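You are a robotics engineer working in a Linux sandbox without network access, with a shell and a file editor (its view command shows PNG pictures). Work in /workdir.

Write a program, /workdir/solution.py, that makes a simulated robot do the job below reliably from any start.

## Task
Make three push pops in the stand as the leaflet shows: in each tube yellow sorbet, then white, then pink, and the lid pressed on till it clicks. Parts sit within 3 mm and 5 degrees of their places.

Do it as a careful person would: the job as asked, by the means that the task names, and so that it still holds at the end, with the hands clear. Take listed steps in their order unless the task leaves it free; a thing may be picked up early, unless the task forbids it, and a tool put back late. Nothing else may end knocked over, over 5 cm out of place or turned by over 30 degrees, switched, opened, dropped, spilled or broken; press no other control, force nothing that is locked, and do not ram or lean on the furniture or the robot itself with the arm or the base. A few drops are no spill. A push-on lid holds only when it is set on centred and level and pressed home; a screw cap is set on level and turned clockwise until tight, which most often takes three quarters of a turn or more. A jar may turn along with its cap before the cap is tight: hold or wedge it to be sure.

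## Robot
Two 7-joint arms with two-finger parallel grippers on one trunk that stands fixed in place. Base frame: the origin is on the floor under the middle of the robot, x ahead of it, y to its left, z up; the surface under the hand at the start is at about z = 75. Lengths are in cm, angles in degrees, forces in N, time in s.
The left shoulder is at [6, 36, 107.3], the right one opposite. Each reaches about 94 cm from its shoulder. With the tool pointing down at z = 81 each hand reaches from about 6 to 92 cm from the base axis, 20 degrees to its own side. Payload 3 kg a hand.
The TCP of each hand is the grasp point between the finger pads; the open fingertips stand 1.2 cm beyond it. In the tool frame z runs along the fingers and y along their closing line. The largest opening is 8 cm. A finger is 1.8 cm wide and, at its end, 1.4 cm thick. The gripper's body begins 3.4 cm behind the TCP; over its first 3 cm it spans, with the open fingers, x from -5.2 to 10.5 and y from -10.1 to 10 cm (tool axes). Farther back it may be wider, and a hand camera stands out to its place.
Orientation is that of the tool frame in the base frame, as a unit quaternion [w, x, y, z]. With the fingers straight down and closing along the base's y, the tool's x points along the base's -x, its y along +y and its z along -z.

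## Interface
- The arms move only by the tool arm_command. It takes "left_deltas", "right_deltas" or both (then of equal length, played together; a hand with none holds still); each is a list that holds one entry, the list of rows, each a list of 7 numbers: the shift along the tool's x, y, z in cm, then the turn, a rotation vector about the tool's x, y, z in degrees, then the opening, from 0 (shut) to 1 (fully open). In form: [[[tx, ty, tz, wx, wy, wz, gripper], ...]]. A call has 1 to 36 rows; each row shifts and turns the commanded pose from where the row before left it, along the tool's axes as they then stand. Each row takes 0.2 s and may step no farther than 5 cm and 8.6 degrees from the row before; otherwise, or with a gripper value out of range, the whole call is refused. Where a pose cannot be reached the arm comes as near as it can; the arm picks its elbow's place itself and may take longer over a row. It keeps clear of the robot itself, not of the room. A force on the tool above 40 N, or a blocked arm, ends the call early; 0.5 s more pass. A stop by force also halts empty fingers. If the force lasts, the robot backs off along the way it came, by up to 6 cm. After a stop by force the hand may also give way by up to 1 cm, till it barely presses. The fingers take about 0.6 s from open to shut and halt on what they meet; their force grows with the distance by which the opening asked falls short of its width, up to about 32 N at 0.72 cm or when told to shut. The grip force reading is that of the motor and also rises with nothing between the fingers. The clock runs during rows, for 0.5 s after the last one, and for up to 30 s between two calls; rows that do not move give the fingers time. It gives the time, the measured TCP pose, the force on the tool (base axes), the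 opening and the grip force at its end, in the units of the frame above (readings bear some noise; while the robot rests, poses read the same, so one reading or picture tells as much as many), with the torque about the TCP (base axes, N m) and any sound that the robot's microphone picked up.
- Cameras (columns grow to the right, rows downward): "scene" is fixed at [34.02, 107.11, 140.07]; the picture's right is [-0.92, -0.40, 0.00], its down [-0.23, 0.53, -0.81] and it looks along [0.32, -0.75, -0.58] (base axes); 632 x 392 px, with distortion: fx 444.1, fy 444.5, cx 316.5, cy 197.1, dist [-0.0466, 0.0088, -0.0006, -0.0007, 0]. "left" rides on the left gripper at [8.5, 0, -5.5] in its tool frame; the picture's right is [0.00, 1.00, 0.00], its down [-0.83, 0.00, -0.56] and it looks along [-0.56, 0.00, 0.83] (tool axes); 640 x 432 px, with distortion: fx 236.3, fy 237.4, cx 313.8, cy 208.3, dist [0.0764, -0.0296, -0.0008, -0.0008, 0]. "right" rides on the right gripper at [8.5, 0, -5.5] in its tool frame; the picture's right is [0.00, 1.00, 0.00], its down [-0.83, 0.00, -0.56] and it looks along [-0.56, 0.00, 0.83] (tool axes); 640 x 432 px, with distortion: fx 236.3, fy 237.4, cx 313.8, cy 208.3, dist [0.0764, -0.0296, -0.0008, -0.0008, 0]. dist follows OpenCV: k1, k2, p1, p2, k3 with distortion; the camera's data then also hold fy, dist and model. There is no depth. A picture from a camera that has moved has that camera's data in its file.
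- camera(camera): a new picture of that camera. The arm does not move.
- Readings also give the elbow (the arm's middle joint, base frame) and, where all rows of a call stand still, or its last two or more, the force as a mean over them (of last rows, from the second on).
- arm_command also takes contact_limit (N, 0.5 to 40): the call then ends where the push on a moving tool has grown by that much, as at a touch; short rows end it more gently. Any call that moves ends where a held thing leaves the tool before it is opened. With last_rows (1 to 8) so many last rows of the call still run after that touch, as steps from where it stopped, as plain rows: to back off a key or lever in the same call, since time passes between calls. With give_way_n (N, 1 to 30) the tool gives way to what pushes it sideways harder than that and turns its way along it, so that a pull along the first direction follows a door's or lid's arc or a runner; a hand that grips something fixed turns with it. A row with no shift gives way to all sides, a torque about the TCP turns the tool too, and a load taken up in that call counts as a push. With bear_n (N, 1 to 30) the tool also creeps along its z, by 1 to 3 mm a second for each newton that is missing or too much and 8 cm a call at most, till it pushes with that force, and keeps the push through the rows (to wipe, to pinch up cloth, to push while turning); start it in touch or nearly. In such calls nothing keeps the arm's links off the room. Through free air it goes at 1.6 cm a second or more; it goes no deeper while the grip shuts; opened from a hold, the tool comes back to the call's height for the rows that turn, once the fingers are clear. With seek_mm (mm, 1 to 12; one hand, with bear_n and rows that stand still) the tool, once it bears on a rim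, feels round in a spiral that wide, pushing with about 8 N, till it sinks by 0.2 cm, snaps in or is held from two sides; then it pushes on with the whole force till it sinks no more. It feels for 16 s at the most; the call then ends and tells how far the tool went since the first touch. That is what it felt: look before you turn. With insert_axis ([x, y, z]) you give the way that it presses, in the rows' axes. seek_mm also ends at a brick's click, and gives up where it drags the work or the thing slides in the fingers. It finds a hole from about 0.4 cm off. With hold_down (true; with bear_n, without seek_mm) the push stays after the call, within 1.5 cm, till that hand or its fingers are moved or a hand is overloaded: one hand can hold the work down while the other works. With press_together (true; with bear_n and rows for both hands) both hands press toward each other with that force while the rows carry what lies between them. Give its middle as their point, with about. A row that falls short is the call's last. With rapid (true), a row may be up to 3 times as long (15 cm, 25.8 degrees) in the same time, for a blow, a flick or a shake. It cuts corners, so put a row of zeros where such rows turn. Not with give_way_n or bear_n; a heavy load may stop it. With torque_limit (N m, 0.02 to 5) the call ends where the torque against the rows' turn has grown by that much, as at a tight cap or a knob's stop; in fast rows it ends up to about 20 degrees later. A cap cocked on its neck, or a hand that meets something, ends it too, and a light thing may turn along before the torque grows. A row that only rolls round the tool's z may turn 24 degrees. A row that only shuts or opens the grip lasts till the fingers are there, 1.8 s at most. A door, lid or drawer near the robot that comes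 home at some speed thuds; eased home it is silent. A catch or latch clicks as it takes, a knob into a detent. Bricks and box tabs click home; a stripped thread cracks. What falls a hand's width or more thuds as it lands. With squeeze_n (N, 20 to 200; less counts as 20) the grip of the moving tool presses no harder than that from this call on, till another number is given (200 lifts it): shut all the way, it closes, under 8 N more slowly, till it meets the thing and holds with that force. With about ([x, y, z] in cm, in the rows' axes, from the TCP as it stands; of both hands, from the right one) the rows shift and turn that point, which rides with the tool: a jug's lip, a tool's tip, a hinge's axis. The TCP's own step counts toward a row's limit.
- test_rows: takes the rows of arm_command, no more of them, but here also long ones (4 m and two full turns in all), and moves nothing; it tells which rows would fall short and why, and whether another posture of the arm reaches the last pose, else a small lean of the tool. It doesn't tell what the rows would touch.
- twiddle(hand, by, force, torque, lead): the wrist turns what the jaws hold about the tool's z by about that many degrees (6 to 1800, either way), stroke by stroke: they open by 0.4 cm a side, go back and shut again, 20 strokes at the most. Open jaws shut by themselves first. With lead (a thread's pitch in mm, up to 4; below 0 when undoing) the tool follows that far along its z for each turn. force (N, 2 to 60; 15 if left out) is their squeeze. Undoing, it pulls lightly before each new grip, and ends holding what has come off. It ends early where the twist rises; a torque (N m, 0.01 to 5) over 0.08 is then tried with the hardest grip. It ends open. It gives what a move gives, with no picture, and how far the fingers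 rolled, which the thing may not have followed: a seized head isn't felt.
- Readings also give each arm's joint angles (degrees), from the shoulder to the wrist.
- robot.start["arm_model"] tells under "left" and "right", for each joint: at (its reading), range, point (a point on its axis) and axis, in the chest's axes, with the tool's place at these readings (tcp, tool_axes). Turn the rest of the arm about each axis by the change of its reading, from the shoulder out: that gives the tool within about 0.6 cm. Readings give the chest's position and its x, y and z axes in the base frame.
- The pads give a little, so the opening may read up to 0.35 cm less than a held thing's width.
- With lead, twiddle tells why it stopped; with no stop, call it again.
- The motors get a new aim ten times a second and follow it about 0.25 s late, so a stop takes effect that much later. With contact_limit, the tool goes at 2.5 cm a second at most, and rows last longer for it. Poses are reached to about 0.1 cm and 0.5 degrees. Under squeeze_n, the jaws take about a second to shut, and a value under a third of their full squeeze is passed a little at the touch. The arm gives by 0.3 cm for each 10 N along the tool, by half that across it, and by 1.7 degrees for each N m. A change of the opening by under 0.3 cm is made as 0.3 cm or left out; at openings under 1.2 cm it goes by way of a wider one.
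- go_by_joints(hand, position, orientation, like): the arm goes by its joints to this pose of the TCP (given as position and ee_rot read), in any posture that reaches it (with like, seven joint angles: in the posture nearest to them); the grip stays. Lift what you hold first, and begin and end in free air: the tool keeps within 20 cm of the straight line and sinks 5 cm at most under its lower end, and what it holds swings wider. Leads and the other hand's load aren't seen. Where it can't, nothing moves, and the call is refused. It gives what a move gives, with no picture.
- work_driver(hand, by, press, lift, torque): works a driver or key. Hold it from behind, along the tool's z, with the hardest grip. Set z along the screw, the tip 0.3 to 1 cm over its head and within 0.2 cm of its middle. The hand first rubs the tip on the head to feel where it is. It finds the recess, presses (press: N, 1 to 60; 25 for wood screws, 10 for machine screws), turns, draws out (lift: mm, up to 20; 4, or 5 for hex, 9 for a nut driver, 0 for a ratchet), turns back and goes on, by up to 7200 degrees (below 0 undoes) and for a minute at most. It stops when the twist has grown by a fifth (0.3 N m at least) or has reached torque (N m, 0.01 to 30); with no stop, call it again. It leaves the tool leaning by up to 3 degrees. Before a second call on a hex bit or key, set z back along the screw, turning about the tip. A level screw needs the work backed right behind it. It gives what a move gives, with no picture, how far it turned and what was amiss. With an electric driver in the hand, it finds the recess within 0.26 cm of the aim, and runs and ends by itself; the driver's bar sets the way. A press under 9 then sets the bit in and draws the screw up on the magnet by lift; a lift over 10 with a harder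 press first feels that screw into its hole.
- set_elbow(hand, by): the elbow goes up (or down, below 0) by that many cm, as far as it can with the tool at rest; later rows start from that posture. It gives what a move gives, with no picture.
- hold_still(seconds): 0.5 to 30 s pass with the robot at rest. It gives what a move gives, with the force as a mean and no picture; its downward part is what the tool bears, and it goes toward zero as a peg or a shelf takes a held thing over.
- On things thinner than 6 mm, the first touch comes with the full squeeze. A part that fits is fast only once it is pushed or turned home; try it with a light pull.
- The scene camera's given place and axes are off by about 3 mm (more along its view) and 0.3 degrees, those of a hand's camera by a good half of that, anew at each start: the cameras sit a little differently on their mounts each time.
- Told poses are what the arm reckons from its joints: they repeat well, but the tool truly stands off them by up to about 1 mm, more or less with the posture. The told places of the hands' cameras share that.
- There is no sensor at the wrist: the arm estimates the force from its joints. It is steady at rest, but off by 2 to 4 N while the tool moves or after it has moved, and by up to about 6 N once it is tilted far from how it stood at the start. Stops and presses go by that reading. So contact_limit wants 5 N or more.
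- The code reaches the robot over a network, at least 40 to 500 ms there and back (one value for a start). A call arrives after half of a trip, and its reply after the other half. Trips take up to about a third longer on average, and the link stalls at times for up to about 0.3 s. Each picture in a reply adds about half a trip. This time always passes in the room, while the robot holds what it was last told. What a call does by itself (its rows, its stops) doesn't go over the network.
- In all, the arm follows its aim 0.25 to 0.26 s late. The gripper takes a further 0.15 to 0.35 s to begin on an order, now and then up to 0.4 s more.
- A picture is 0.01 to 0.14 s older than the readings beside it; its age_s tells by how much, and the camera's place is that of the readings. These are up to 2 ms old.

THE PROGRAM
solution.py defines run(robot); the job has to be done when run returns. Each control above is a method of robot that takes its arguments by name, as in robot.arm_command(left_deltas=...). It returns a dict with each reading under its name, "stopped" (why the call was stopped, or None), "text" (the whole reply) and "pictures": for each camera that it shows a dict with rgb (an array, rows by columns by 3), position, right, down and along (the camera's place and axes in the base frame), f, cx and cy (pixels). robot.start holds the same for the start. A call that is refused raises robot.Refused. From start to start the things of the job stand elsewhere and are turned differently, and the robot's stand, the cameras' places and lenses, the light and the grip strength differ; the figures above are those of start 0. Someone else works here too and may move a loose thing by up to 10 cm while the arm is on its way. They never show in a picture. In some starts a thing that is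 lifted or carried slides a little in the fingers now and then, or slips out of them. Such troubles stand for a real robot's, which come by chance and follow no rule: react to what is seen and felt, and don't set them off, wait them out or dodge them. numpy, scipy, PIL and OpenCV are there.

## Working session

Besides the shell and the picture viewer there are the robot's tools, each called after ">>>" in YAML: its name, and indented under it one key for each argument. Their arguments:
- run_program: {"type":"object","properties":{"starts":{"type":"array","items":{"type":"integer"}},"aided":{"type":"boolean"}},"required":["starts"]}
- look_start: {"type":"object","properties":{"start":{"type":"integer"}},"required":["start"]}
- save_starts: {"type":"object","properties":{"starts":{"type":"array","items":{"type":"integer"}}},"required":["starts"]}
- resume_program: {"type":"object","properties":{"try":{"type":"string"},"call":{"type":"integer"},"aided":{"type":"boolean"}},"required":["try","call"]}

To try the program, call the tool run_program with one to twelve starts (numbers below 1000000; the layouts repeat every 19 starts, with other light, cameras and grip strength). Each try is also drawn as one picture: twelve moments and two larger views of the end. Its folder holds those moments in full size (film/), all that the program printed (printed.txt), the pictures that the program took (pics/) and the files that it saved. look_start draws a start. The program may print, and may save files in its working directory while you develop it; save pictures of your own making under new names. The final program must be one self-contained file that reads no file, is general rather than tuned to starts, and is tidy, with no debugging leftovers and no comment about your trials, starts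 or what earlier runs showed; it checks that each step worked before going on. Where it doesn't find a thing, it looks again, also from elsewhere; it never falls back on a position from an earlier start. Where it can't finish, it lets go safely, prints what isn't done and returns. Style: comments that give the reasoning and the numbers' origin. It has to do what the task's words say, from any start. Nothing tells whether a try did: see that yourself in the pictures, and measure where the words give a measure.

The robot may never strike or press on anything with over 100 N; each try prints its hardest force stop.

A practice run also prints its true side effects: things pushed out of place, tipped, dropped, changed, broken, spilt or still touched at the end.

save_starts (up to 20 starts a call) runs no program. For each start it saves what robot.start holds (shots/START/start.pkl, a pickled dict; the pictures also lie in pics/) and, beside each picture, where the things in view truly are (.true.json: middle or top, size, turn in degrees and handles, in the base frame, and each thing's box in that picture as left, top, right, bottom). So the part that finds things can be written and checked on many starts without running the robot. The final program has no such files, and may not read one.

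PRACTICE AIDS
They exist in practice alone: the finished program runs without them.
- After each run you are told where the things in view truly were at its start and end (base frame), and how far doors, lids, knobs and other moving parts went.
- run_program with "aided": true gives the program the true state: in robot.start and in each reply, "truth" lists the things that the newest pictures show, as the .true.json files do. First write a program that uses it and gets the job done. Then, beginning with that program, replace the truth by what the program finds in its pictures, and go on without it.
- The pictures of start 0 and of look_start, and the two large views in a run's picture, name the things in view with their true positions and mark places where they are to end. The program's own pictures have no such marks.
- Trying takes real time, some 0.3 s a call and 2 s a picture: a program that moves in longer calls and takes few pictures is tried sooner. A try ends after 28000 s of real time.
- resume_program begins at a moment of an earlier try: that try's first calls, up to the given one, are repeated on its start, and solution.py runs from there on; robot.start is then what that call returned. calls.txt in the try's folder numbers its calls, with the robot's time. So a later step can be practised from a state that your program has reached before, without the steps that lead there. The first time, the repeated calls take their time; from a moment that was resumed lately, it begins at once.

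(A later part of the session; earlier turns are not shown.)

```bash
cd /workdir && ls && ls dev src && wc -l src/* && cat build.sh && cat src/p0_head.py
```

```text
build.sh
dev
pics
runs
shots
solution.py
src
src_old
start0
truth.py
view
dev:
c1.py
col.py
debug.py
dry.py
e1.py
e2.py
e3.py
e4.py
e5.py
e6.py
e7.py
e8.py
e9.py
g1.py
g2.py
g3.py
g4.py
g5.py
g6.py
g7.py
g8.py
geo.py
h1.py
h2.py
leaf.pkl
leaf.py
mos.py
rv.py
show.py
vlib.py
why.py
xlib.py

src:
p0_head.py
p1_view.py
p2_find.py
p3_move.py
p4_job.py
  169 src/p0_head.py
  266 src/p1_view.py
  283 src/p2_find.py
  275 src/p3_move.py
  358 src/p4_job.py
 1351 total
#!/bin/sh
# usage: build.sh [debug]
cd /workdir
python3 - "$1" <<'P'
import glob,sys
s='\n\n\n'.join(open(f).read().strip('\n') for f in sorted(glob.glob('src/p[0-9]*.py')))+'\n'
if sys.argv[1]=='debug': s+=open('dev/debug.py').read()
open('solution.py','w').write(s)
compile(s,'solution.py','exec'); print(len(s.splitlines()),'lines')
P
"""Make three push pops: tubes into the stand, then yellow, white and pink sorbet, then the lids.

Lengths are in cm, angles in degrees, forces in N. The sizes of the parts and of the hand were
measured from close-up pictures. Where things lie comes only from the hand cameras, at run time.
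"""
import heapq
from contextlib import suppress
from dataclasses import dataclass, replace
from functools import cached_property

import cv2
import numpy as np
from scipy import ndimage
from scipy.spatial.transform import Rotation

# ---------------------------------------------------------------------------------------------
# The parts
# ---------------------------------------------------------------------------------------------
TABLE = 75.0
UP = np.array([0.0, 0.0, 1.0])

# The stand as boxes (low and high corner) about the middle of its top face: base, end walls, plate.
STAND_TOP = TABLE + 7.8
STAND_BOXES = np.array([[[-11.5, -5.5, -7.8], [11.5, 5.5, -4.8]],
                        [[-11.3, -3.0, -4.8], [-10.1, 3.0, -1.0]],
                        [[10.1, -3.0, -4.8], [11.3, 3.0, -1.0]],
                        [[-11.5, -4.0, -1.0], [11.5, 4.0, 0.0]]])
HOLE_PITCH, HOLE_RADIUS = 7.5, 0.46

# A tube is a white stick under a clear cup. Its origin is the middle of the cup's underside, and
# its axis points to the mouth. A profile lists (height, radius) of a turned shape.
STICK, STICK_RADIUS, CUP, TUBE_RADIUS = 6.8, 0.4, 7.4, 2.36
PISTON_TOP, PISTON_RADIUS = 0.5, 2.19  # the white disc in the cup that the sorbet rests on
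STICK_PROFILE = ((-STICK, 0.13), (-STICK + 0.5, STICK_RADIUS), (0.0, STICK_RADIUS))
CUP_PROFILE = ((0.0, TUBE_RADIUS), (CUP, TUBE_RADIUS))
RACK_LIFT, TRAY_LIFT = 0.6, 0.4       # things on the rack or the tray lie this much above the table
MOUTH = STAND_TOP + CUP
LID_SEAT = MOUTH - 1.1                # the underside of a lid that is pressed home

LEAFLET_WIDTH, LEAFLET_HEIGHT, LEAFLET_LEAN = 42.0, 30.0, 30.0


@dataclass(frozen=True)
class Kind:
    """A kind of part. The origin of a disc (a sorbet round or a lid) is the middle of its underside."""
    name: str
    colour: str
    profile: tuple
    rests_at: float                   # height of the origin where the part lies at the start
    opening: float                    # the jaws pass it at this opening and still miss its neighbours
    grip: float                       # the opening that is asked to hold it

    @property
    def height(self):
        return self.profile[-1][0]

    @property
    def radius(self):
        return max(radius for _, radius in self.profile)


ROUND_PROFILE = ((0.0, 1.9), (0.2, 2.1), (1.95, 2.1), (2.15, 1.9))
TUBE = Kind("tube", "white", STICK_PROFILE + CUP_PROFILE, TABLE + TUBE_RADIUS + RACK_LIFT / 2, 5.8, 0.0)
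# Sorbet dents from about 7 N on, and the jaws press with 20 N from 1 mm under a thing's width.
# So they are asked for only 0.6 mm less than a round's 4.2 cm, which gives 1 to 2 N.
SORBETS = tuple(Kind(colour + " sorbet", colour, ROUND_PROFILE, TABLE + TRAY_LIFT, 5.6, 4.14)
                for colour in ("yellow", "white", "pink"))
LID = Kind("lid", "teal", ((0.0, 2.65), (1.2, 2.65), (1.3, 2.55)), TABLE, 7.0, 0.0)
KINDS = (TUBE, *SORBETS, LID)         # in the leaflet's order

# Hues as (log red/green, log blue/green) once the grey table is balanced to zero. Such ratios
# hardly change between light and shade. "white" takes in all greys; brightness tells them apart.
HUES = {"white": (0.02, -0.03), "wood": (0.23, -0.34), "yellow": (0.2, -0.9),
        "pink": (0.8, 0.28), "teal": (-0.75, 0.0)}


# ---------------------------------------------------------------------------------------------
# Geometry
# ---------------------------------------------------------------------------------------------
def unit(v):
    return v / np.maximum(np.linalg.norm(v, axis=-1, keepdims=True), 1e-9)


def turn(axis, angle):
    return Rotation.from_rotvec(np.multiply(axis, angle), degrees=True).as_matrix()


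def heading(yaw):
    return np.array([np.cos(np.radians(yaw)), np.sin(np.radians(yaw)), 0.0])


def bearing(v):
    return np.degrees(np.arctan2(v[1], v[0]))


def wrap(angle):
    return (angle + 180.0) % 360.0 - 180.0


def at_height(point, z):
    return np.array([point[0], point[1], z])


def apart(a, b):
    """Distance between two points as seen from above."""
    return float(np.hypot(a[0] - b[0], a[1] - b[1]))


def attitude(yaw, lean, roll=0.0):
    """Tool axes. With all angles 0 the fingers point down and the camera is on the robot's side.
    Lean swings the fingers away from the camera's side; roll tips their closing line."""
    return Rotation.from_euler("ZYX", [yaw, -lean, roll], degrees=True).as_matrix() * [-1, 1, -1]


def corners(low, high):
    return np.array([[x, y, z] for x in (low[0], high[0]) for y in (low[1], high[1])
                     for z in (low[2], high[2])], float)


def grid(low, high, step):
    """Points of a regular grid that spans a box, its faces included."""
    spans = [np.linspace(a, b, int(np.ceil(abs(b - a) / step)) + 1) for a, b in zip(low, high)]
    return np.stack(np.meshgrid(*spans, indexing="ij"), -1)


def box_distance(points, origin, axes, low, high):
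    """Signed distance of points from a box that is given in a frame of its own."""
    local = (points - origin) @ axes
    return beyond(np.maximum(np.subtract(low, local), np.subtract(local, high)))


def cylinder_distance(points, origin, axis, radius, length):
    along = (points - origin) @ axis
    across = np.linalg.norm(points - origin - along[..., None] * axis, axis=-1)
    return beyond(np.stack([across - radius, np.maximum(-along, along - length)], -1))


def beyond(excess):
    return np.linalg.norm(np.maximum(excess, 0), axis=-1) + np.minimum(excess.max(-1), 0)


# ---------------------------------------------------------------------------------------------
# The hand, in the tool frame
# ---------------------------------------------------------------------------------------------
MAX_OPENING, FINGERTIP, FINGER_HALF_WIDTH = 8.0, 1.2, 0.9
# Sections of a finger: z, and its inner and outer face beyond half the opening.
FINGER = ((FINGERTIP, 0.0, 1.4), (-0.6, 0.0, 1.4), (-0.9, 0.5, 1.65), (-2.3, 0.9, 2.6), (-3.4, 1.0, 2.8))
HAND_BOXES = (((-2.6, -10.2, -11.0), (2.6, 10.2, -3.4)),      # body
              ((-5.7, -1.8, -8.3), (-2.6, 1.8, -4.3)),        # the box on its back
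              ((2.6, -1.5, -8.5), (8.8, 1.5, -4.5)),          # camera and bracket
              ((8.8, -1.5, -8.5), (10.6, 1.5, -6.0)),
              ((-4.5, -9.5, -14.0), (4.5, 9.5, -11.0)),       # flange with its knob
              ((-6.0, -6.0, -28.0), (6.0, 6.0, -14.0)))       # wrist
HAND_POINTS = np.concatenate([grid(low, high, 2.0).reshape(-1, 3) for low, high in HAND_BOXES])


def finger_pieces(opening):
    """Corners of the convex pieces that make up the two fingers."""
    return [np.array([[x, side * (opening / 2 + y), z] for z, *faces in pair for y in faces
                      for x in (-FINGER_HALF_WIDTH, 0.0, FINGER_HALF_WIDTH)])
            for pair in zip(FINGER, FINGER[1:]) for side in (1, -1)]


def fingertip_drop(lean):
    """How far the lowest corner of a fingertip hangs below the TCP."""
    cos, sin, _ = heading(abs(lean))
    return FINGERTIP * cos + FINGER_HALF_WIDTH * sin
```

```bash
cd /workdir && cat src/p1_view.py src/p2_find.py
```

```text
# ---------------------------------------------------------------------------------------------
# Pictures
# ---------------------------------------------------------------------------------------------
class View:
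    """One picture of a hand camera, with the geometry that is needed to measure in it."""

    HAND_ROW = 398                    # the gripper's body fills the picture below this row

    def __init__(self, picture, tcp, tool_axes, opening, mount):
        self.picture, self.tcp, self.tool_axes = picture, tcp, tool_axes
        self.remount(mount)
        self.rgb = cv2.GaussianBlur(picture["rgb"].astype(np.float32), (0, 0), 0.7)
        logs = np.log(self.rgb + 8)   # the offset keeps grain in dark spots from reading as hue
        self.shade = logs[..., 1]
        hue = logs[..., [0, 2]] - logs[..., [1]]
        grey = (np.linalg.norm(hue, axis=-1) < 0.3) & (self.rgb[..., 1] > 50)
        self.hue = hue - (np.median(hue[grey], axis=0) if grey.any() else 0)
        self.hue = np.ascontiguousarray(self.hue, np.float32)
        self.open = np.ones(self.shade.shape, np.uint8)
        self.open[self.HAND_ROW:] = 0
        self.open[:3], self.open[:, :3], self.open[:, -3:] = 0, 0, 0
        for piece in finger_pieces(opening):
            self.hide(tcp + piece @ tool_axes.T)

    def remount(self, mount):
        """Correct the camera's told place by a shift and a turn, both along its own axes."""
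        told = np.array([self.picture[key] for key in ("right", "down", "along")], float)
        self.eye = np.array(self.picture["position"]) + mount[:3] @ told
        self.axes = turn(mount[3:], 1.0) @ told

    def project(self, points):
        """Pixels of points, by OpenCV's lens model. What is far outside the view goes to -1000."""
        lens = self.picture
        k1, k2, p1, p2, k3 = lens["dist"]
        local = (points - self.eye) @ self.axes.T
        depth = np.maximum(local[..., 2], 1e-6)
        x, y = local[..., 0] / depth, local[..., 1] / depth
        r2 = x * x + y * y
        scale = 1 + r2 * (k1 + r2 * (k2 + r2 * k3))
        u = (x * scale + 2 * p1 * x * y + p2 * (r2 + 2 * x * x)) * lens["f"] + lens["cx"]
        v = (y * scale + p1 * (r2 + 2 * y * y) + 2 * p2 * x * y) * lens["fy"] + lens["cy"]
        return np.where((r2 < 2.6)[..., None], np.stack([u, v], -1), -1000.0)

    def hide(self, points):
        """Leave out the part of the picture that a convex thing with these corners covers."""
        pixels = self.project(points)
        pixels = pixels[pixels[:, 0] > -1000]
        if len(pixels) > 2:
            hull = cv2.convexHull(np.round(pixels).astype(np.int32))
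            cv2.fillConvexPoly(self.open, hull, 0)
            cv2.polylines(self.open, [hull], True, 0, 5)

    @staticmethod
    def read(image, pixels, blend=cv2.INTER_LINEAR):
        """Values of an image at an array of pixels with one or two leading axes."""
        if pixels.size == 0:
            return np.zeros(pixels.shape[:-1] + image.shape[2:], image.dtype)
        sheet = pixels.reshape(len(pixels), -1, 2).astype(np.float32)
        return cv2.remap(image, sheet, None, blend).reshape(pixels.shape[:-1] + image.shape[2:])

    def sees(self, pixels):
        return self.read(self.open, pixels, cv2.INTER_NEAREST) > 0

    def shows(self, colour, pixels):
        """Where the hue is nearer to this colour's than to any other."""
        gaps = np.linalg.norm(self.read(self.hue, pixels)[..., None, :] - list(HUES.values()), axis=-1)
        return (gaps.argmin(-1) == list(HUES).index(colour)) & self.sees(pixels)

    def share(self, colour, points):
        """The share of those points in sight that show the colour; 0 if most are out of sight."""
        pixels = self.project(points)
        seen = self.sees(pixels)
        return self.shows(colour, pixels).sum() / seen.sum() if seen.mean() > 0.4 else 0.0

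    def normals(self, points, tangents):
        pixels = self.project(points)
        along = unit(self.project(points + 0.01 * tangents) - pixels)
        return pixels, along[..., ::-1] * [1, -1]

    def contrast(self, pixels, normals):
        """Change of colour across a would-be edge, in grey levels a pixel."""
        step = self.read(self.rgb, pixels + 0.75 * normals) - self.read(self.rgb, pixels - 0.75 * normals)
        return np.linalg.norm(step, axis=-1) / (1.5 * np.sqrt(3))

    def nearest_edges(self, pixels, normals, reach):
        """For each pixel: how far along its normal the likeliest edge lies, and how sure that is."""
        offsets = np.arange(-reach - 0.5, reach + 0.6, 0.5)
        across = normals[:, None]
        profile = self.contrast(pixels[:, None] + offsets[:, None] * across, across)
        before, middle, after = profile[:, :-2], profile[:, 1:-1], profile[:, 2:]
        peaks = middle * ((middle >= before) & (middle > after))
        best = (peaks * np.exp(-0.5 * (offsets[1:-1] / reach) ** 2)).argmax(1)
        pick = np.arange(len(best)), best
        bend = np.minimum(before[pick] - 2 * middle[pick] + after[pick], -1e-6)
        between = np.clip(0.5 * (before[pick] - after[pick]) / bend, -0.5, 0.5)
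        return offsets[1:-1][best] + 0.5 * between, sureness(peaks[pick])


def sureness(contrast):
    """0 to 1. Grain gives about 1 grey level a pixel, the faintest true edges about 3."""
    return contrast ** 2 / (contrast ** 2 + 9.0)


# ---------------------------------------------------------------------------------------------
# Outlines: the edges of a thing as (points, tangents, which of them the camera can see)
# ---------------------------------------------------------------------------------------------
def join(parts):
    return tuple(np.concatenate(column) for column in zip(*parts))


def only(condition, outline):
    return outline[0], outline[1], outline[2] & condition


def line(a, b, count, visible=True):
    points = a + np.linspace(0.08, 0.92, count)[:, None] * (b - a)
    return points, np.tile(unit(b - a), (count, 1)), np.full(count, visible)


def spokes(axis, count):
    """Unit vectors evenly round an axis."""
    first = unit(np.cross(axis, [0.6, 0.0, 0.8] if abs(axis[2]) < 0.5 else [1.0, 0.0, 0.0]))
    angles = np.linspace(0, 2 * np.pi, count, endpoint=False)[:, None]
    return np.cos(angles) * first + np.sin(angles) * np.cross(axis, first)


def disc_points(centre, axis, radius):
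    rings = [centre + share * radius * spokes(axis, 16) for share in (0.3, 0.65, 1.0)]
    return np.concatenate(rings)


def turned_points(profile, origin, axis):
    return np.concatenate([origin + h * axis + r * spokes(axis, 20) for h, r in profile])


def turned_outline(profile, origin, axis, eye, count=40):
    """The silhouette of a convex turned shape: its circles where they part a face that is turned to
    the eye from one that is not, and the two flanks of its straight parts."""
    out = spokes(axis, count)
    bands = list(zip(profile, profile[1:]))
    faces = [-axis] + [(h1 - h0) * out + (r0 - r1) * axis for (h0, r0), (h1, r1) in bands] + [axis]
    parts = []
    for i, (h, r) in enumerate(profile):
        points = origin + h * axis + r * out
        facing = [((eye - points) * face).sum(-1) > 0 for face in faces[i:i + 2]]
        parts.append((points, np.cross(axis, out), facing[0] != facing[1]))
    toward = eye - origin - ((eye - origin) @ axis) * axis
    for (h0, r0), (h1, r1) in bands:
        if r0 == r1:
            cos = min(r0 / np.linalg.norm(toward), 1.0)
            for sin in np.sqrt(1 - cos * cos) * np.array([1, -1]):
                flank = origin + r0 * (cos * unit(toward) + sin * np.cross(axis, unit(toward)))
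                parts.append(line(flank + h0 * axis, flank + h1 * axis, int(3 * (h1 - h0)) + 1, cos < 1))
    return join(parts)


def tube_outline(origin, axis, eye):
    points, tangents, visible = turned_outline(STICK_PROFILE, origin, axis, eye, count=10)
    # The cup's white floor hides the stick's root from the mouth's side.
    rise, root = (eye - origin) @ axis, (points - origin) @ axis
    crossing = points + (eye - points) * (root / np.minimum(root - rise, -1e-6))[:, None]
    visible &= (rise < 0) | (np.linalg.norm(crossing - origin, axis=-1) > TUBE_RADIUS + 0.1)
    mouth = turned_outline(CUP_PROFILE[1:], origin, axis, eye, count=32)
    # Seen through the wall, the cup's floor and flanks show several edges close together, so from
    # the mouth's side the piston's clean rim stands in for them.
    piston = turned_outline(((PISTON_TOP, PISTON_RADIUS),), origin, axis, eye)
    floor = turned_outline(CUP_PROFILE[:1], origin, axis, eye)
    cup = turned_outline(CUP_PROFILE, origin, axis, eye, count=1)
    return join([(points, tangents, visible), mouth, only(rise > 0, piston),
                 only(rise <= 0, floor), only(rise <= 0, cup)])


def stand_edges():
    """Edges of the stand's base and plate in its own frame."""
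    parts = []
    for box in STAND_BOXES[[0, 3]]:
        ends = corners(*box)
        parts += [line(a, b, int(np.linalg.norm(b - a) / 1.1) + 1) for i, a in enumerate(ends)
                  for b in ends[i + 1:] if (a != b).sum() == 1]
    return join(parts)


STAND_EDGES = stand_edges()


def stand_outline(centre, yaw, filled, eye):
    """The stand's edges, its empty holes, and the foot of each tube that stands in it."""
    axes = turn(UP, yaw)
    eye = (eye - centre) @ axes
    points, tangents, _ = STAND_EDGES
    visible = np.ones(len(points), bool)
    rays = np.where(np.abs(eye - points) < 1e-9, 1e-9, eye - points)
    for low, high in STAND_BOXES:
        # Slab test against the slightly shrunk box. An edge is dropped if the box lies before it,
        # and also if it lies right behind it: such creases are faint and mislead the fit.
        a, b = (low + 0.02 - points) / rays, (high - 0.02 - points) / rays
        enter, leave = np.minimum(a, b).max(1), np.maximum(a, b).min(1)
        visible &= ~((enter < leave) & (leave > -0.03))
    parts = [(points, tangents, visible)]
    for i, has_tube in enumerate(filled):
        radius, count = (TUBE_RADIUS, 48) if has_tube else (HOLE_RADIUS, 20)
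        out = spokes(UP, count)
        ring = np.array([(i - 1) * HOLE_PITCH, 0, 0]) + radius * out
        parts.append((ring, np.cross(UP, out), (((eye - ring) * out).sum(-1) > 0) | (not has_tube)))
    points, tangents, visible = join(parts)
    for i in np.flatnonzero(filled):  # what is seen through a tube is bent or covered
        for h in np.arange(0.9, CUP + 1.5, 0.9):
            crossing = points + (eye - points) * ((h - points[:, 2]) / (eye - points)[:, 2])[:, None]
            visible &= np.hypot(crossing[:, 0] - (i - 1) * HOLE_PITCH, crossing[:, 1]) > TUBE_RADIUS
    return centre + points @ axes.T, tangents @ axes.T, visible


# ---------------------------------------------------------------------------------------------
# Fitting outlines to pictures
# ---------------------------------------------------------------------------------------------
def best_shift(view, outline, shifts):
    """Of some shifts of an outline, the one that lays it best on edges, and how well (0 to 1)."""
    points, tangents, visible = outline
    pixels, normals = view.normals(points[visible], tangents[visible])
    if view.sees(pixels).sum() < 12:
        return np.zeros(3), 0.0
    pixels = view.project(points[visible] + shifts[:, None])
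    seen = view.sees(pixels)
    merit = (sureness(view.contrast(pixels, normals)) * seen).sum(1)
    merit /= np.maximum(seen.sum(1), 0.7 * seen.sum(1).max())
    return shifts[merit.argmax()], merit.max()


def level_shifts(view, point, reach):
    """Level shifts within reach, about 1.5 pixels apart as seen at that point."""
    step = max(1.5 * np.linalg.norm(point - view.eye) / view.picture["f"], reach / 25)
    return grid((-reach, -reach, 0), (reach, reach, 0), step).reshape(-1, 3)


def fit(views, model, start, prior, spread, reaches=(3.0, 2.0, 1.5, 1.5)):
    """Adjust a model's numbers till its outline lies on the edges in the pictures.

    model(numbers, view) gives the outline. Each number is drawn to its prior, within about its
    spread. Returns the numbers and the share of the outline in sight that found an edge.
    """
    numbers, prior, spread = (np.array(v, float) for v in (start, prior, spread))
    support = 0.0
    for reach in reaches:
        slopes, gaps, weights = [], [], []
        for view in views:
            nudged = [view.project(model(numbers + 1e-3 * nudge, view)[0]) for nudge in np.eye(len(numbers))]
            points, tangents, visible = model(numbers, view)
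            pixels, normals = view.normals(points, tangents)
            use = visible & view.sees(pixels)
            gap, weight = view.nearest_edges(pixels[use], normals[use], reach)
            slopes.append((((np.array(nudged) - pixels) * normals).sum(-1).T / 1e-3)[use])
            gaps.append(gap)
            weights.append(weight)
        slopes, gaps, weights = (np.concatenate(v) for v in (slopes, gaps, weights))
        if len(gaps) < 12:
            return numbers, 0.0
        step = np.zeros(len(numbers))
        for _ in range(4):            # least squares in which stray edges count ever less
            trust = weights / (1 + ((gaps - slopes @ step) / (0.35 * reach)) ** 2)
            step = np.linalg.solve((slopes.T * trust) @ slopes + np.diag(spread ** -2.0),
                                   (slopes.T * trust) @ gaps + (prior - numbers) / spread ** 2)
        numbers = numbers + step
        support = float(np.mean(weights * (np.abs(gaps - slopes @ step) < 1.0)))
    return numbers, support


# ---------------------------------------------------------------------------------------------
# Finding things
# ---------------------------------------------------------------------------------------------
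@dataclass(eq=False)
class Part:
    kind: Kind
    origin: np.ndarray
    axis: np.ndarray
    support: float = 1.0              # the share of its outline that was found in the picture

    def outline(self, eye):
        if self.kind is TUBE:
            return tube_outline(self.origin, self.axis, eye)
        return turned_outline(self.kind.profile, self.origin, self.axis, eye, count=60)

    def points(self):
        return turned_points(self.kind.profile, self.origin, self.axis)

    def distance(self, points):
        profile = self.kind.profile
        return np.min([cylinder_distance(points, self.origin + h0 * self.axis, self.axis, max(r0, r1), h1 - h0)
                       for (h0, r0), (h1, r1) in zip(profile, profile[1:]) if h1 > h0], axis=0)

    def moved(self, shift, rotation=np.eye(3)):
        """The part turned about the frame's origin and then shifted."""
        return Part(self.kind, rotation @ self.origin + shift, rotation @ self.axis, self.support)


@dataclass(eq=False)
class Stand:
    centre: np.ndarray                # the middle of its top face
    yaw: float
    support: float = 1.0

    def hole(self, index):
        return self.centre + (index - 1) * HOLE_PITCH * heading(self.yaw)


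@dataclass(eq=False)
class Leaflet:
    foot: np.ndarray                  # the middle of its lower edge
    yaw: float                        # the way it leans

    def axes(self):
        """Columns: into its back, along its foot, up its face."""
        return turn(UP, self.yaw) @ turn([0, 1, 0], LEAFLET_LEAN)

    def corners(self):
        half = LEAFLET_WIDTH / 2
        return self.foot + grid((0, -half, 0), (0, half, LEAFLET_HEIGHT), 3).reshape(-1, 3) @ self.axes().T


class Plan:
    """A level square of the room, sampled evenly, so that a shape looks alike all over it."""

    def __init__(self, middle, reach, z, step):
        self.points = grid(at_height(middle, z) - [reach, reach, 0],
                           at_height(middle, z) + [reach, reach, 0], step)[:, :, 0]
        self.step = self.points[1, 0, 0] - self.points[0, 0, 0]

    def mean(self, layer, inside, size, yaw=0.0):
        """Mean of a layer over a shape about each point; inside(along, across) gives the shape."""
        cells = int(size / self.step) + 1
        x, y = np.mgrid[-cells:cells + 1, -cells:cells + 1] * self.step
        cos, sin, _ = heading(yaw)
        kernel = inside(cos * x + sin * y, cos * y - sin * x).astype(np.float32)
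        return cv2.filter2D(layer.astype(np.float32), -1, kernel / kernel.sum())

    def peaks(self, score, least, gap, count):
        """Cells of the highest scores, at least a gap apart."""
        score, found = score.copy(), []
        while len(found) < count and score.max() > least:
            found.append(np.unravel_index(score.argmax(), score.shape))
            score[np.linalg.norm(self.points - self.points[found[-1]], axis=-1) < gap] = -np.inf
        return found


def distinct(parts):
    """Of several sightings of one part, keep the best. A tube goes by the middle of its stick,
    which is also shared by a sighting that has the cup at the wrong end."""
    def mark(part):
        return part.origin + part.axis * part.kind.profile[0][0] / 2

    kept = []
    for part in sorted(parts, key=lambda p: -p.support):
        if all(apart(mark(part), mark(other)) > 3 for other in kept):
            kept.append(part)
    return kept


def measure_disc(view, kind, origin, reach, height_spread=0.2):
    """Fit a disc that lies flat within reach of the given place; None if there is no such disc."""
    def model(numbers, _):
        return Part(kind, numbers, UP).outline(view.eye)

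    start = origin + best_shift(view, model(origin, view), level_shifts(view, origin, reach))[0]
    found, support = fit([view], model, start, start, (2, 2, height_spread))
    face = disc_points(found + kind.height * UP, UP, kind.radius - 0.5)
    if support < 0.5 or view.share(kind.colour, face) < 0.85 or abs(found[2] - origin[2]) > 4 * height_spread:
        return None
    return Part(kind, found, UP, support)


def find_discs(view, kind, middle, reach):
    """The discs of one kind that lie flat within reach of a place."""
    plan = Plan(middle, reach + 4, kind.rests_at + kind.height, 0.25)
    pixels = view.project(plan.points)
    seen, hue = view.sees(pixels), view.shows(kind.colour, pixels)

    def face(layer):
        return plan.mean(layer, lambda x, y: np.hypot(x, y) < kind.radius - 0.3, 3)

    def ring(layer):
        def inside(x, y):
            return np.abs(np.hypot(x, y) - kind.radius - 0.6) < 0.35
        return plan.mean(layer * seen, inside, 4) / np.maximum(plan.mean(seen, inside, 4), 0.1)

    # A coloured disc stands out by its hue, a white one by being about a third brighter.
    layer, least = (view.read(view.shade, pixels), 0.08) if kind.colour == "white" else (hue, 0.4)
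    score = np.where(face(hue) > 0.85, face(layer) - ring(layer), 0)
    found = [measure_disc(view, kind, at_height(plan.points[cell], kind.rests_at), 0.8)
             for cell in plan.peaks(score, least, 3.5, 12)]
    return distinct(d for d in found if d and apart(d.origin, middle) < reach)


def measure_stand(view, stand, filled):
    def model(numbers, _):
        return stand_outline(at_height(numbers, STAND_TOP), numbers[2], filled, view.eye)

    start = (stand.centre[0], stand.centre[1], stand.yaw)
    numbers, support = fit([view], model, start, start, (1, 1, 3), (6, 3, 2, 1.5))
    return Stand(at_height(numbers, STAND_TOP), numbers[2], support)


def find_stand(views, middle, reach, filled, last_yaw):
    """Search for the stand as a plate-sized patch of wood, then settle it on its edges."""
    plan = Plan(middle, reach, STAND_TOP, 0.5)
    pixels = [view.project(plan.points) for view in views]
    seen = sum(view.sees(p) for view, p in zip(views, pixels))
    wood = sum(view.shows("wood", p) for view, p in zip(views, pixels)) / np.maximum(seen, 2)
    half = STAND_BOXES[3, 1]
    yaws = last_yaw + np.arange(-90, 90, 5)  # it looks alike from both ends; the holes keep their numbers
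    scores = np.array([plan.mean(wood, lambda x, y: (np.abs(x) < half[0]) & (np.abs(y) < half[1]), 13, yaw)
                       for yaw in yaws])
    found = []
    for cell in plan.peaks(scores.max(0), 0.25, 6, 4):
        centre, rough_yaw = plan.points[cell], yaws[scores[:, cell[0], cell[1]].argmax()]
        view = max(views, key=lambda v: v.sees(v.project(disc_points(centre, UP, 12))).sum()
                   - np.linalg.norm(v.eye - centre) / 10)
        tries = []
        for yaw in rough_yaw + np.arange(-16, 17, 2):
            outline = stand_outline(centre, yaw, filled, view.eye)
            shift, merit = best_shift(view, outline, level_shifts(view, centre, 4))
            tries.append(Stand(centre + shift, yaw, merit))
        found.append(measure_stand(view, max(tries, key=lambda s: s.support), filled))
    best = max(found, key=lambda s: s.support, default=None)
    return best if best and best.support > 0.6 else None


def measure_hole(view, centre):
    """Fit an empty hole of the stand within 1.5 cm of a place; None if no dark hole is there."""
    def model(numbers, _):
        return turned_outline(((0.0, HOLE_RADIUS),), at_height(numbers, STAND_TOP), UP, view.eye, count=30)

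    start = centre + best_shift(view, model(centre, view), level_shifts(view, centre, 1.5))[0]
    numbers, support = fit([view], model, start[:2], start[:2], (1, 1))
    found = at_height(numbers, STAND_TOP)
    inside, around = (np.median(view.read(view.shade, view.project(found + radius * spokes(UP, 12))))
                      for radius in (0.5 * HOLE_RADIUS, 1.7 * HOLE_RADIUS))
    return found if support > 0.6 and inside < around - 0.3 else None


def stick_shows(view, origin, axis):
    """The share of a stick's length that is grey and brighter than what lies to both its sides."""
    core = origin - np.linspace(2.0, STICK - 0.6, 12)[:, None] * axis
    aside = 0.85 * unit(np.cross(axis, view.eye - core))
    middle, left, right = (view.read(view.shade, view.project(core + side * aside)) for side in (0, 1, -1))
    return np.mean((middle > np.maximum(left, right) + 0.04) & view.shows("white", view.project(core)))


def measure_tube(view, tube, reach):
    """Fit a tube that lies level near the given place; None if there is no such tube."""
    def model(numbers, _):
        return tube_outline(numbers[:3], heading(numbers[3]), view.eye)

    across = np.cross(UP, tube.axis)
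    shifts = level_shifts(view, tube.origin, reach)
    shifts = shifts[np.abs(shifts @ across) < 0.7]
    tries = []
    for yaw in bearing(tube.axis) + np.arange(-6, 6.1, 1.5):
        origin = tube.origin + (heading(yaw) - tube.axis) * STICK / 2  # turned about the stick's middle
        shift, merit = best_shift(view, tube_outline(origin, heading(yaw), view.eye), shifts)
        tries.append((merit, np.append(origin + shift, yaw)))
    start = max(tries, key=lambda t: t[0])[1]
    prior = np.append(at_height(start, TUBE.rests_at), start[3])
    numbers, support = fit([view], model, start, prior, (2, 2, 0.4, 10))
    found = Part(TUBE, numbers[:3], heading(numbers[3]), support)
    return found if support > 0.45 and stick_shows(view, found.origin, found.axis) > 0.7 else None


def find_tubes(view, middle, reach):
    """The lying tubes whose cups begin within reach of a place. The white stick gives them away."""
    plan = Plan(middle, reach + STICK + 2, TUBE.rests_at, 0.2)
    pixels = view.project(plan.points)
    shade, grey = view.read(view.shade, pixels), view.shows("white", pixels)
    yaws = np.arange(0, 180, 7.5)
    scores = []
    for yaw in yaws:
        def strip(layer, side):
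            return plan.mean(layer, lambda x, y: (np.abs(x) < 2.2) & (np.abs(y - side) < 0.25), 3, yaw)
        ridge = strip(shade, 0) - np.maximum(strip(shade, 0.95), strip(shade, -0.95))
        scores.append(ridge * (strip(grey, 0) > 0.95))
    scores = np.array(scores)
    found = []
    for cell in plan.peaks(scores.max(0), 0.08, 3.5, 12):
        yaw = yaws[scores[:, cell[0], cell[1]].argmax()]
        for axis in (heading(yaw), -heading(yaw)):
            found.append(measure_tube(view, Part(TUBE, plan.points[cell] + axis * STICK / 2, axis), 2.0))
    return [t for t in distinct(filter(None, found)) if apart(t.origin, middle) < reach]


def find_parts(view, kind, middle, reach):
    return find_tubes(view, middle, reach) if kind is TUBE else find_discs(view, kind, middle, reach)


def measure_held(view, load):
    """Fit a part in the fingers, given and returned in the tool frame. Between flat pads it can
    only slide along them and swing about their closing line."""
    def slid(numbers):
        return load.moved(numbers[:3], turn([0, 1, 0], numbers[3]))

    def model(numbers, _):
        return slid(numbers).moved(view.tcp, view.tool_axes).outline(view.eye)

    # One picture hardly tells a shift along its rays from a swing, so the fit keeps near the known
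    # grasp, and a real slide has to explain the picture clearly better.
    numbers, support = fit([view], model, np.zeros(4), np.zeros(4), (0.2, 0.2, 0.03, 0.5))
    shifts = grid((-1.8, 0, -1.8), (1.8, 0, 1.8), 0.09).reshape(-1, 3) @ view.tool_axes.T
    tries = []
    for swing in np.arange(-30, 31, 3):
        shift, merit = best_shift(view, model(np.array([0, numbers[1], 0, swing]), view), shifts)
        tries.append((merit, np.append(shift @ view.tool_axes + [0, numbers[1], 0], swing)))
    start = max(tries, key=lambda t: t[0])[1]
    other, other_support = fit([view], model, start, start, (0.3, 0.2, 0.3, 4))
    if other_support > support + 0.1:
        numbers, support = other, other_support
    found = slid(numbers)
    found.support = support
    return found


def find_leaflet(views, middle):
    """The leaflet's foot is a long step from the grey table up to white paper, facing the robot."""
    plan = Plan(middle, 45, TABLE, 0.5)
    steps, counts = 0, 0
    for view in views:
        before, behind = (view.project(plan.points + [dx, 0, 0]) for dx in (-0.5, 0.5))
        seen = view.sees(before) & view.sees(behind)
        step = np.clip(view.read(view.shade, behind) - view.read(view.shade, before), -0.15, 0.15)
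        steps += step * (view.shows("white", before) & view.shows("white", behind))
        counts += seen
    steps /= np.maximum(counts, 1)
    yaws = np.arange(-20, 20.1, 1)
    scores = np.array([plan.mean(steps, lambda x, y: (np.abs(x) < 0.5) & (np.abs(y) < LEAFLET_WIDTH / 2), 22, yaw)
                       for yaw in yaws])
    scores *= (plan.points[..., 0] > middle[0]) & (np.abs(plan.points[..., 1] - middle[1]) < 20)
    for cell in plan.peaks(scores.max(0), 0.06, 1, 1):
        return Leaflet(plan.points[cell], yaws[scores[:, cell[0], cell[1]].argmax()])
    return None


def bare_table(views, plan):
    """For each point of a plan, the radius of plain table round it: grey and without edges in
    at least one view, which sees past whatever hides it in the others."""
    bare = np.zeros(plan.points.shape[:2], bool)
    for view in views:
        pixels = view.project(plan.points)
        shade = ndimage.gaussian_filter(view.read(view.shade, pixels), 0.7)
        slope = np.hypot(*np.gradient(shade, plan.step))
        bare |= ndimage.binary_erosion(view.shows("white", pixels) & (slope < 0.06))
    return ndimage.distance_transform_edt(np.pad(bare, 1))[1:-1, 1:-1] * plan.step
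```

```bash
cd /workdir && cat src/p3_move.py
```

```text
# ---------------------------------------------------------------------------------------------
# Moving an arm
# ---------------------------------------------------------------------------------------------
class Mishap(Exception):
    """A step did not work, or cannot be done as things stand."""


@dataclass(eq=False)
class Pose:
    position: np.ndarray
    yaw: float
    lean: float = 0.0
    roll: float = 0.0

    @property
    def angles(self):
        return np.array([self.yaw, self.lean, self.roll])

    @cached_property
    def axes(self):
        return attitude(*self.angles)

    def moved(self, shift):
        return replace(self, position=self.position + shift)

    def at(self, z):
        return replace(self, position=at_height(self.position, z))

    def above(self, z):
        return self.at(max(z, self.position[2]))


def between(poses, step, rate):
    """The poses along a way, after its first, at most step cm and rate degrees apart."""
    way = []
    for a, b in zip(poses, poses[1:]):
        shift, swing = b.position - a.position, b.angles - a.angles
        count = int(np.ceil(max(np.linalg.norm(shift) / step, np.linalg.norm(swing) / rate) - 1e-3))
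        way += [Pose(a.position + s * shift, *(a.angles + s * swing)) for s in np.linspace(0, 1, count + 1)[1:]]
    return way


class Arm:
    """One arm: its readings, the pose it was last told, and what it holds."""

    MOST_ROWS, LINK_RADIUS = 36, 7.0
    # From the arm's model: the last joint lies 20.7 cm behind the TCP and 8.8 cm beside the wrist
    # joint, which can be 24 to 71.5 cm from the shoulder. The forearm points 12 degrees under the
    # line from elbow to wrist, and the hand bends up against it by 33 degrees at most.
    FLANGE, WRIST_OFFSET, WRIST_REACH = 20.7, 8.8, (24.0, 71.5)
    UPPER_ARM, FOREARM, FOREARM_KINK, MOST_BEND = 32.7, 39.3, 12.1, 33.0

    def __init__(self, robot, side):
        self.robot, self.side, self.reading = robot, side, robot.start
        model = robot.start["arm_model"][side]
        self.shoulder = robot.start["chest position"] + np.dot(model["point"][0], robot.start["chest axes"])
        sense = -np.sign(np.dot(model["axis"][-1], model["tool_axes"][2]))
        self.twists = np.sort(sense * np.array(model["range"][-1]))
        self.mount = np.zeros(6)      # correction of the camera's told place
        self.opening = MAX_OPENING
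        self.load = None              # the part in the fingers, in the tool frame
        self.take_bearings()

    def read(self, name):
        return self.reading[f"{self.side}_{name}"]

    def measured(self):
        w, x, y, z = self.read("ee_rot")
        return np.array(self.read("position")), Rotation.from_quat([x, y, z, w]).as_matrix()

    def take_bearings(self):
        """Rows count from the commanded pose, which after a stop is where the tool got to."""
        self.aim = position, axes = self.measured()
        yaw, pitch, roll = Rotation.from_matrix(axes * [-1, 1, -1]).as_euler("ZYX", degrees=True)
        self.pose = self.unwound(Pose(position, yaw, -pitch, roll))

    def azimuth(self, position):
        return bearing(position - self.shoulder)

    def unwound(self, pose):
        """The same pose with its yaw counted so that the last joint need not pass its stops."""
        middle = self.azimuth(pose.position) + self.twists.mean()
        return replace(pose, yaw=middle + wrap(pose.yaw - middle))

    def wrist(self, pose):
        along = pose.axes[:, 2]
        flange = pose.position - self.FLANGE * along
        toward = self.shoulder - flange
        return flange + self.WRIST_OFFSET * unit(toward - (toward @ along) * along)

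    def slack(self, pose):
        """How far a pose is inside the arm's limits: in cm of stretch, with 3 cm of folding,
        4 degrees of the wrist's bend or 10 of its twist counting as much as 1."""
        offset = self.wrist(pose) - self.shoulder
        stretch, out = np.linalg.norm(offset), unit(offset * [1, 1, 0])
        at_wrist = (stretch ** 2 + self.FOREARM ** 2 - self.UPPER_ARM ** 2) / (2 * stretch * self.FOREARM)
        forearm = np.degrees(np.arcsin(offset[2] / stretch) - np.arccos(min(at_wrist, 1.0))) - self.FOREARM_KINK
        bend = wrap(bearing([pose.axes[:, 2] @ out, pose.axes[2, 2]]) - forearm)
        twist = pose.yaw - self.azimuth(pose.position)
        return min((stretch - self.WRIST_REACH[0]) / 3, self.WRIST_REACH[1] - stretch, (self.MOST_BEND - bend) / 4 - 1,
                   (twist - self.twists[0]) / 10 - 1, (self.twists[1] - twist) / 10 - 1)

    def rows(self, way):
        position, axes = self.aim
        rows = []
        for pose in way:
            rotation = Rotation.from_matrix(axes.T @ pose.axes).as_rotvec(degrees=True)
            rows.append(np.r_[(pose.position - position) @ axes, rotation, self.opening / MAX_OPENING].tolist())
            position, axes = pose.position, pose.axes
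        return {f"{self.side}_deltas": [rows]}

    def can(self, poses):
        """Ask the robot whether the arm can pass these poses."""
        way = between([self.pose, *poses], 30, 30)
        if not 0 < len(way) <= self.MOST_ROWS:
            return not way
        try:
            return f"{self.side} hand would fall short" not in self.robot.test_rows(**self.rows(way))
        except self.robot.Refused:
            return False

    def play(self, way, **options):
        """Run one row for each pose. Returns why the arm stopped short, or None."""
        for first in range(0, len(way), self.MOST_ROWS):
            piece = way[first:first + self.MOST_ROWS]
            self.reading = self.robot.arm_command(**self.rows(piece), **options)
            self.pose, self.aim = piece[-1], (piece[-1].position, piece[-1].axes)
            stop = self.reading["stopped"] or ("out of reach" in self.reading["text"] and "out of reach")
            if stop:
                self.take_bearings()
                return stop
        return None

    def go(self, *poses, step=3.5):
        """Move through free air."""
        way = between([self.pose, *poses], step, 7.0)
        stop = self.play(way)
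        if stop and self.load is None and "held thing" in stop:  # only the part just let go of
            stop = self.play(between([self.pose, *poses], step, 7.0))
        if way and not stop and np.linalg.norm(self.measured()[0] - way[-1].position) > 1.0:
            self.take_bearings()
            stop = "it fell short"
        if stop:
            raise Mishap(f"the {self.side} arm stopped: {stop}")

    def feel(self, pose, limit, step=0.5):
        """Move till the push on the tool has grown by limit. True if the pose was reached."""
        return not self.play(between([self.pose, pose], step, 3.0), contact_limit=limit)

    def set_opening(self, opening):
        """A single still row lasts till the fingers are there and lets them close without overshoot."""
        if opening != self.opening:
            self.opening = opening
            self.play([self.pose])

    def look(self):
        picture = self.robot.camera(camera=self.side)["pictures"][self.side]
        return View(picture, *self.measured(), self.read("gripper_width"), self.mount)

    def carried(self, pose):
        """The load in the base frame when the tool is at a pose."""
        return self.load.moved(pose.position, pose.axes)

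    def grasped(self, part):
        """A part of the room in the tool frame."""
        position, axes = self.measured()
        return part.moved(-position).moved(0.0, axes.T)

    def hull(self, pose):
        """Points of the hand behind the fingers, and of the forearm's middle line. The elbow stays
        up, so the straight line to the shoulder is the forearm's lowest course."""
        wrist = self.wrist(pose)
        forearm = wrist + np.arange(0, 25, 4)[:, None] * unit(self.shoulder - wrist)
        return pose.position + HAND_POINTS @ pose.axes.T, forearm


# ---------------------------------------------------------------------------------------------
# The room as far as it is known, and ways through it
# ---------------------------------------------------------------------------------------------
class Room:
    def __init__(self):
        self.stand = self.leaflet = None
        self.loose = []               # the parts that still lie about
        self.pops = [[], [], []]      # the kinds that are in place at each hole
        self.bare = None              # a plan of the table and the radius of bare table at each point

    def filled(self):
        return [bool(pop) for pop in self.pops]

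    def standing(self):
        """The tubes in the stand and the lids on them."""
        return [Part(kind, at_height(self.stand.hole(i), z), UP) for i, pop in enumerate(self.pops)
                for kind, z in ((TUBE, STAND_TOP), (LID, LID_SEAT)) if kind in pop]

    def screen(self, view):
        """Leave the leaflet's drawings and what is in the stand out of a search for loose parts."""
        if self.leaflet:
            view.hide(self.leaflet.corners())
        for box in STAND_BOXES[[0, 3]]:
            view.hide(self.stand.centre + grid(*box, 3).reshape(-1, 3) @ turn(UP, self.stand.yaw).T)
        for part in self.standing():
            view.hide(part.points())
        return view

    def distance(self, points, spare=None):
        """Distance of points from the nearest thing on the table, but for one that is to be touched."""
        gaps = [np.full(len(points), np.inf)]
        if self.stand:
            gaps += [box_distance(points, self.stand.centre, turn(UP, self.stand.yaw), *box) for box in STAND_BOXES]
        if self.leaflet:
            gaps.append(box_distance(points, self.leaflet.foot, self.leaflet.axes(),
                                     (-0.7, -LEAFLET_WIDTH / 2 - 1, 0), (15, LEAFLET_WIDTH / 2 + 1, LEAFLET_HEIGHT)))
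        gaps += [part.distance(points) for part in self.loose + self.standing()
                 if spare is None or apart(part.origin, spare) > 2]
        return np.min(gaps, axis=0)

    def clearance(self, arm, poses, opening, spare=None):
        """The least room to spare for the arm at some poses; below 0 if it comes too near."""
        hand, forearm = (np.concatenate(v) for v in zip(*map(arm.hull, poses)))
        fingers = np.concatenate([p.position + np.concatenate(finger_pieces(opening)) @ p.axes.T for p in poses])
        # Where the table is not bare, the tray's rim or the rack may stand up to 1.3 cm high.
        low = hand[hand[:, 2] < TABLE + 2.0]
        if len(low) and (low[:, 2] < TABLE + 0.7 + 1.3 * (self.bare_radius(low) < 0.5)).any():
            return -1.0
        return min(self.distance(fingers, spare).min() * 2, self.distance(hand, spare).min() - 0.6,
                   self.distance(forearm).min() - arm.LINK_RADIUS, forearm[:, 2].min() - TABLE - arm.LINK_RADIUS)

    def bare_radius(self, points):
        plan, radii = self.bare
        cells = (points - plan.points[0, 0])[:, :2].T / plan.step
        return ndimage.map_coordinates(radii, cells, order=1)

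    def route(self, arm, goal):
        """A way from the arm's pose to a goal, or None: up, across and down, no higher than needed.
        Far out only some attitudes are in reach, so there it may have to swing in to turn."""
        opening = max(arm.opening, arm.read("gripper_width"))
        for height in TABLE + np.array([0, 15, 22, 27, 32]):
            for radius in (np.inf, 68, 56):
                ends = [pose.above(height) for pose in (arm.pose, goal)]
                inner = [pose.moved(min(radius - apart(pose.position, arm.shoulder), 0)
                                    * heading(arm.azimuth(pose.position))) for pose in ends]
                across = [ends[0], *between([ends[0], *inner, ends[1]], 3.0, 12.0)]
                if min(arm.slack(pose) for pose in across) < min(arm.slack(arm.pose), 0):
                    continue
                room = self.clearance(arm, across, opening)
                if arm.load:
                    room = min(room, self.distance(np.concatenate([arm.carried(p).points() for p in across])).min())
                if room > 1.5:
                    return [ends[0], *inner, ends[1], goal]
        return None

    def choose(self, arm, options, opening, spare=None):
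        """Of some manoeuvres, each a cost and the poses to pass, take the cheapest that the arm can
        reach and that keeps clear. Returns the way to its first pose, and its poses."""
        queue = []
        for cost, poses in options:
            first = arm.unwound(poses[0])
            poses = [replace(pose, yaw=pose.yaw + first.yaw - poses[0].yaw) for pose in poses]
            slack = min(arm.slack(pose) for pose in poses)
            if slack > 0:
                queue.append((cost + 8 * max(2.5 - slack, 0), len(queue), False, poses))
        heapq.heapify(queue)
        while queue:                  # the dear checks are made only for what is still the cheapest
            cost, number, clear, poses = heapq.heappop(queue)
            if clear:
                way = self.route(arm, poses[0])
                if way and arm.can(way + poses[1:]):
                    return way, poses
            else:
                room = self.clearance(arm, [poses[0], *between(poses, 2.0, 12.0)], opening, spare)
                if room > 0:
                    heapq.heappush(queue, (cost + 30 * max(1.2 - room, 0), number, True, poses))
        raise Mishap(f"the {arm.side} arm has no clear way")
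```

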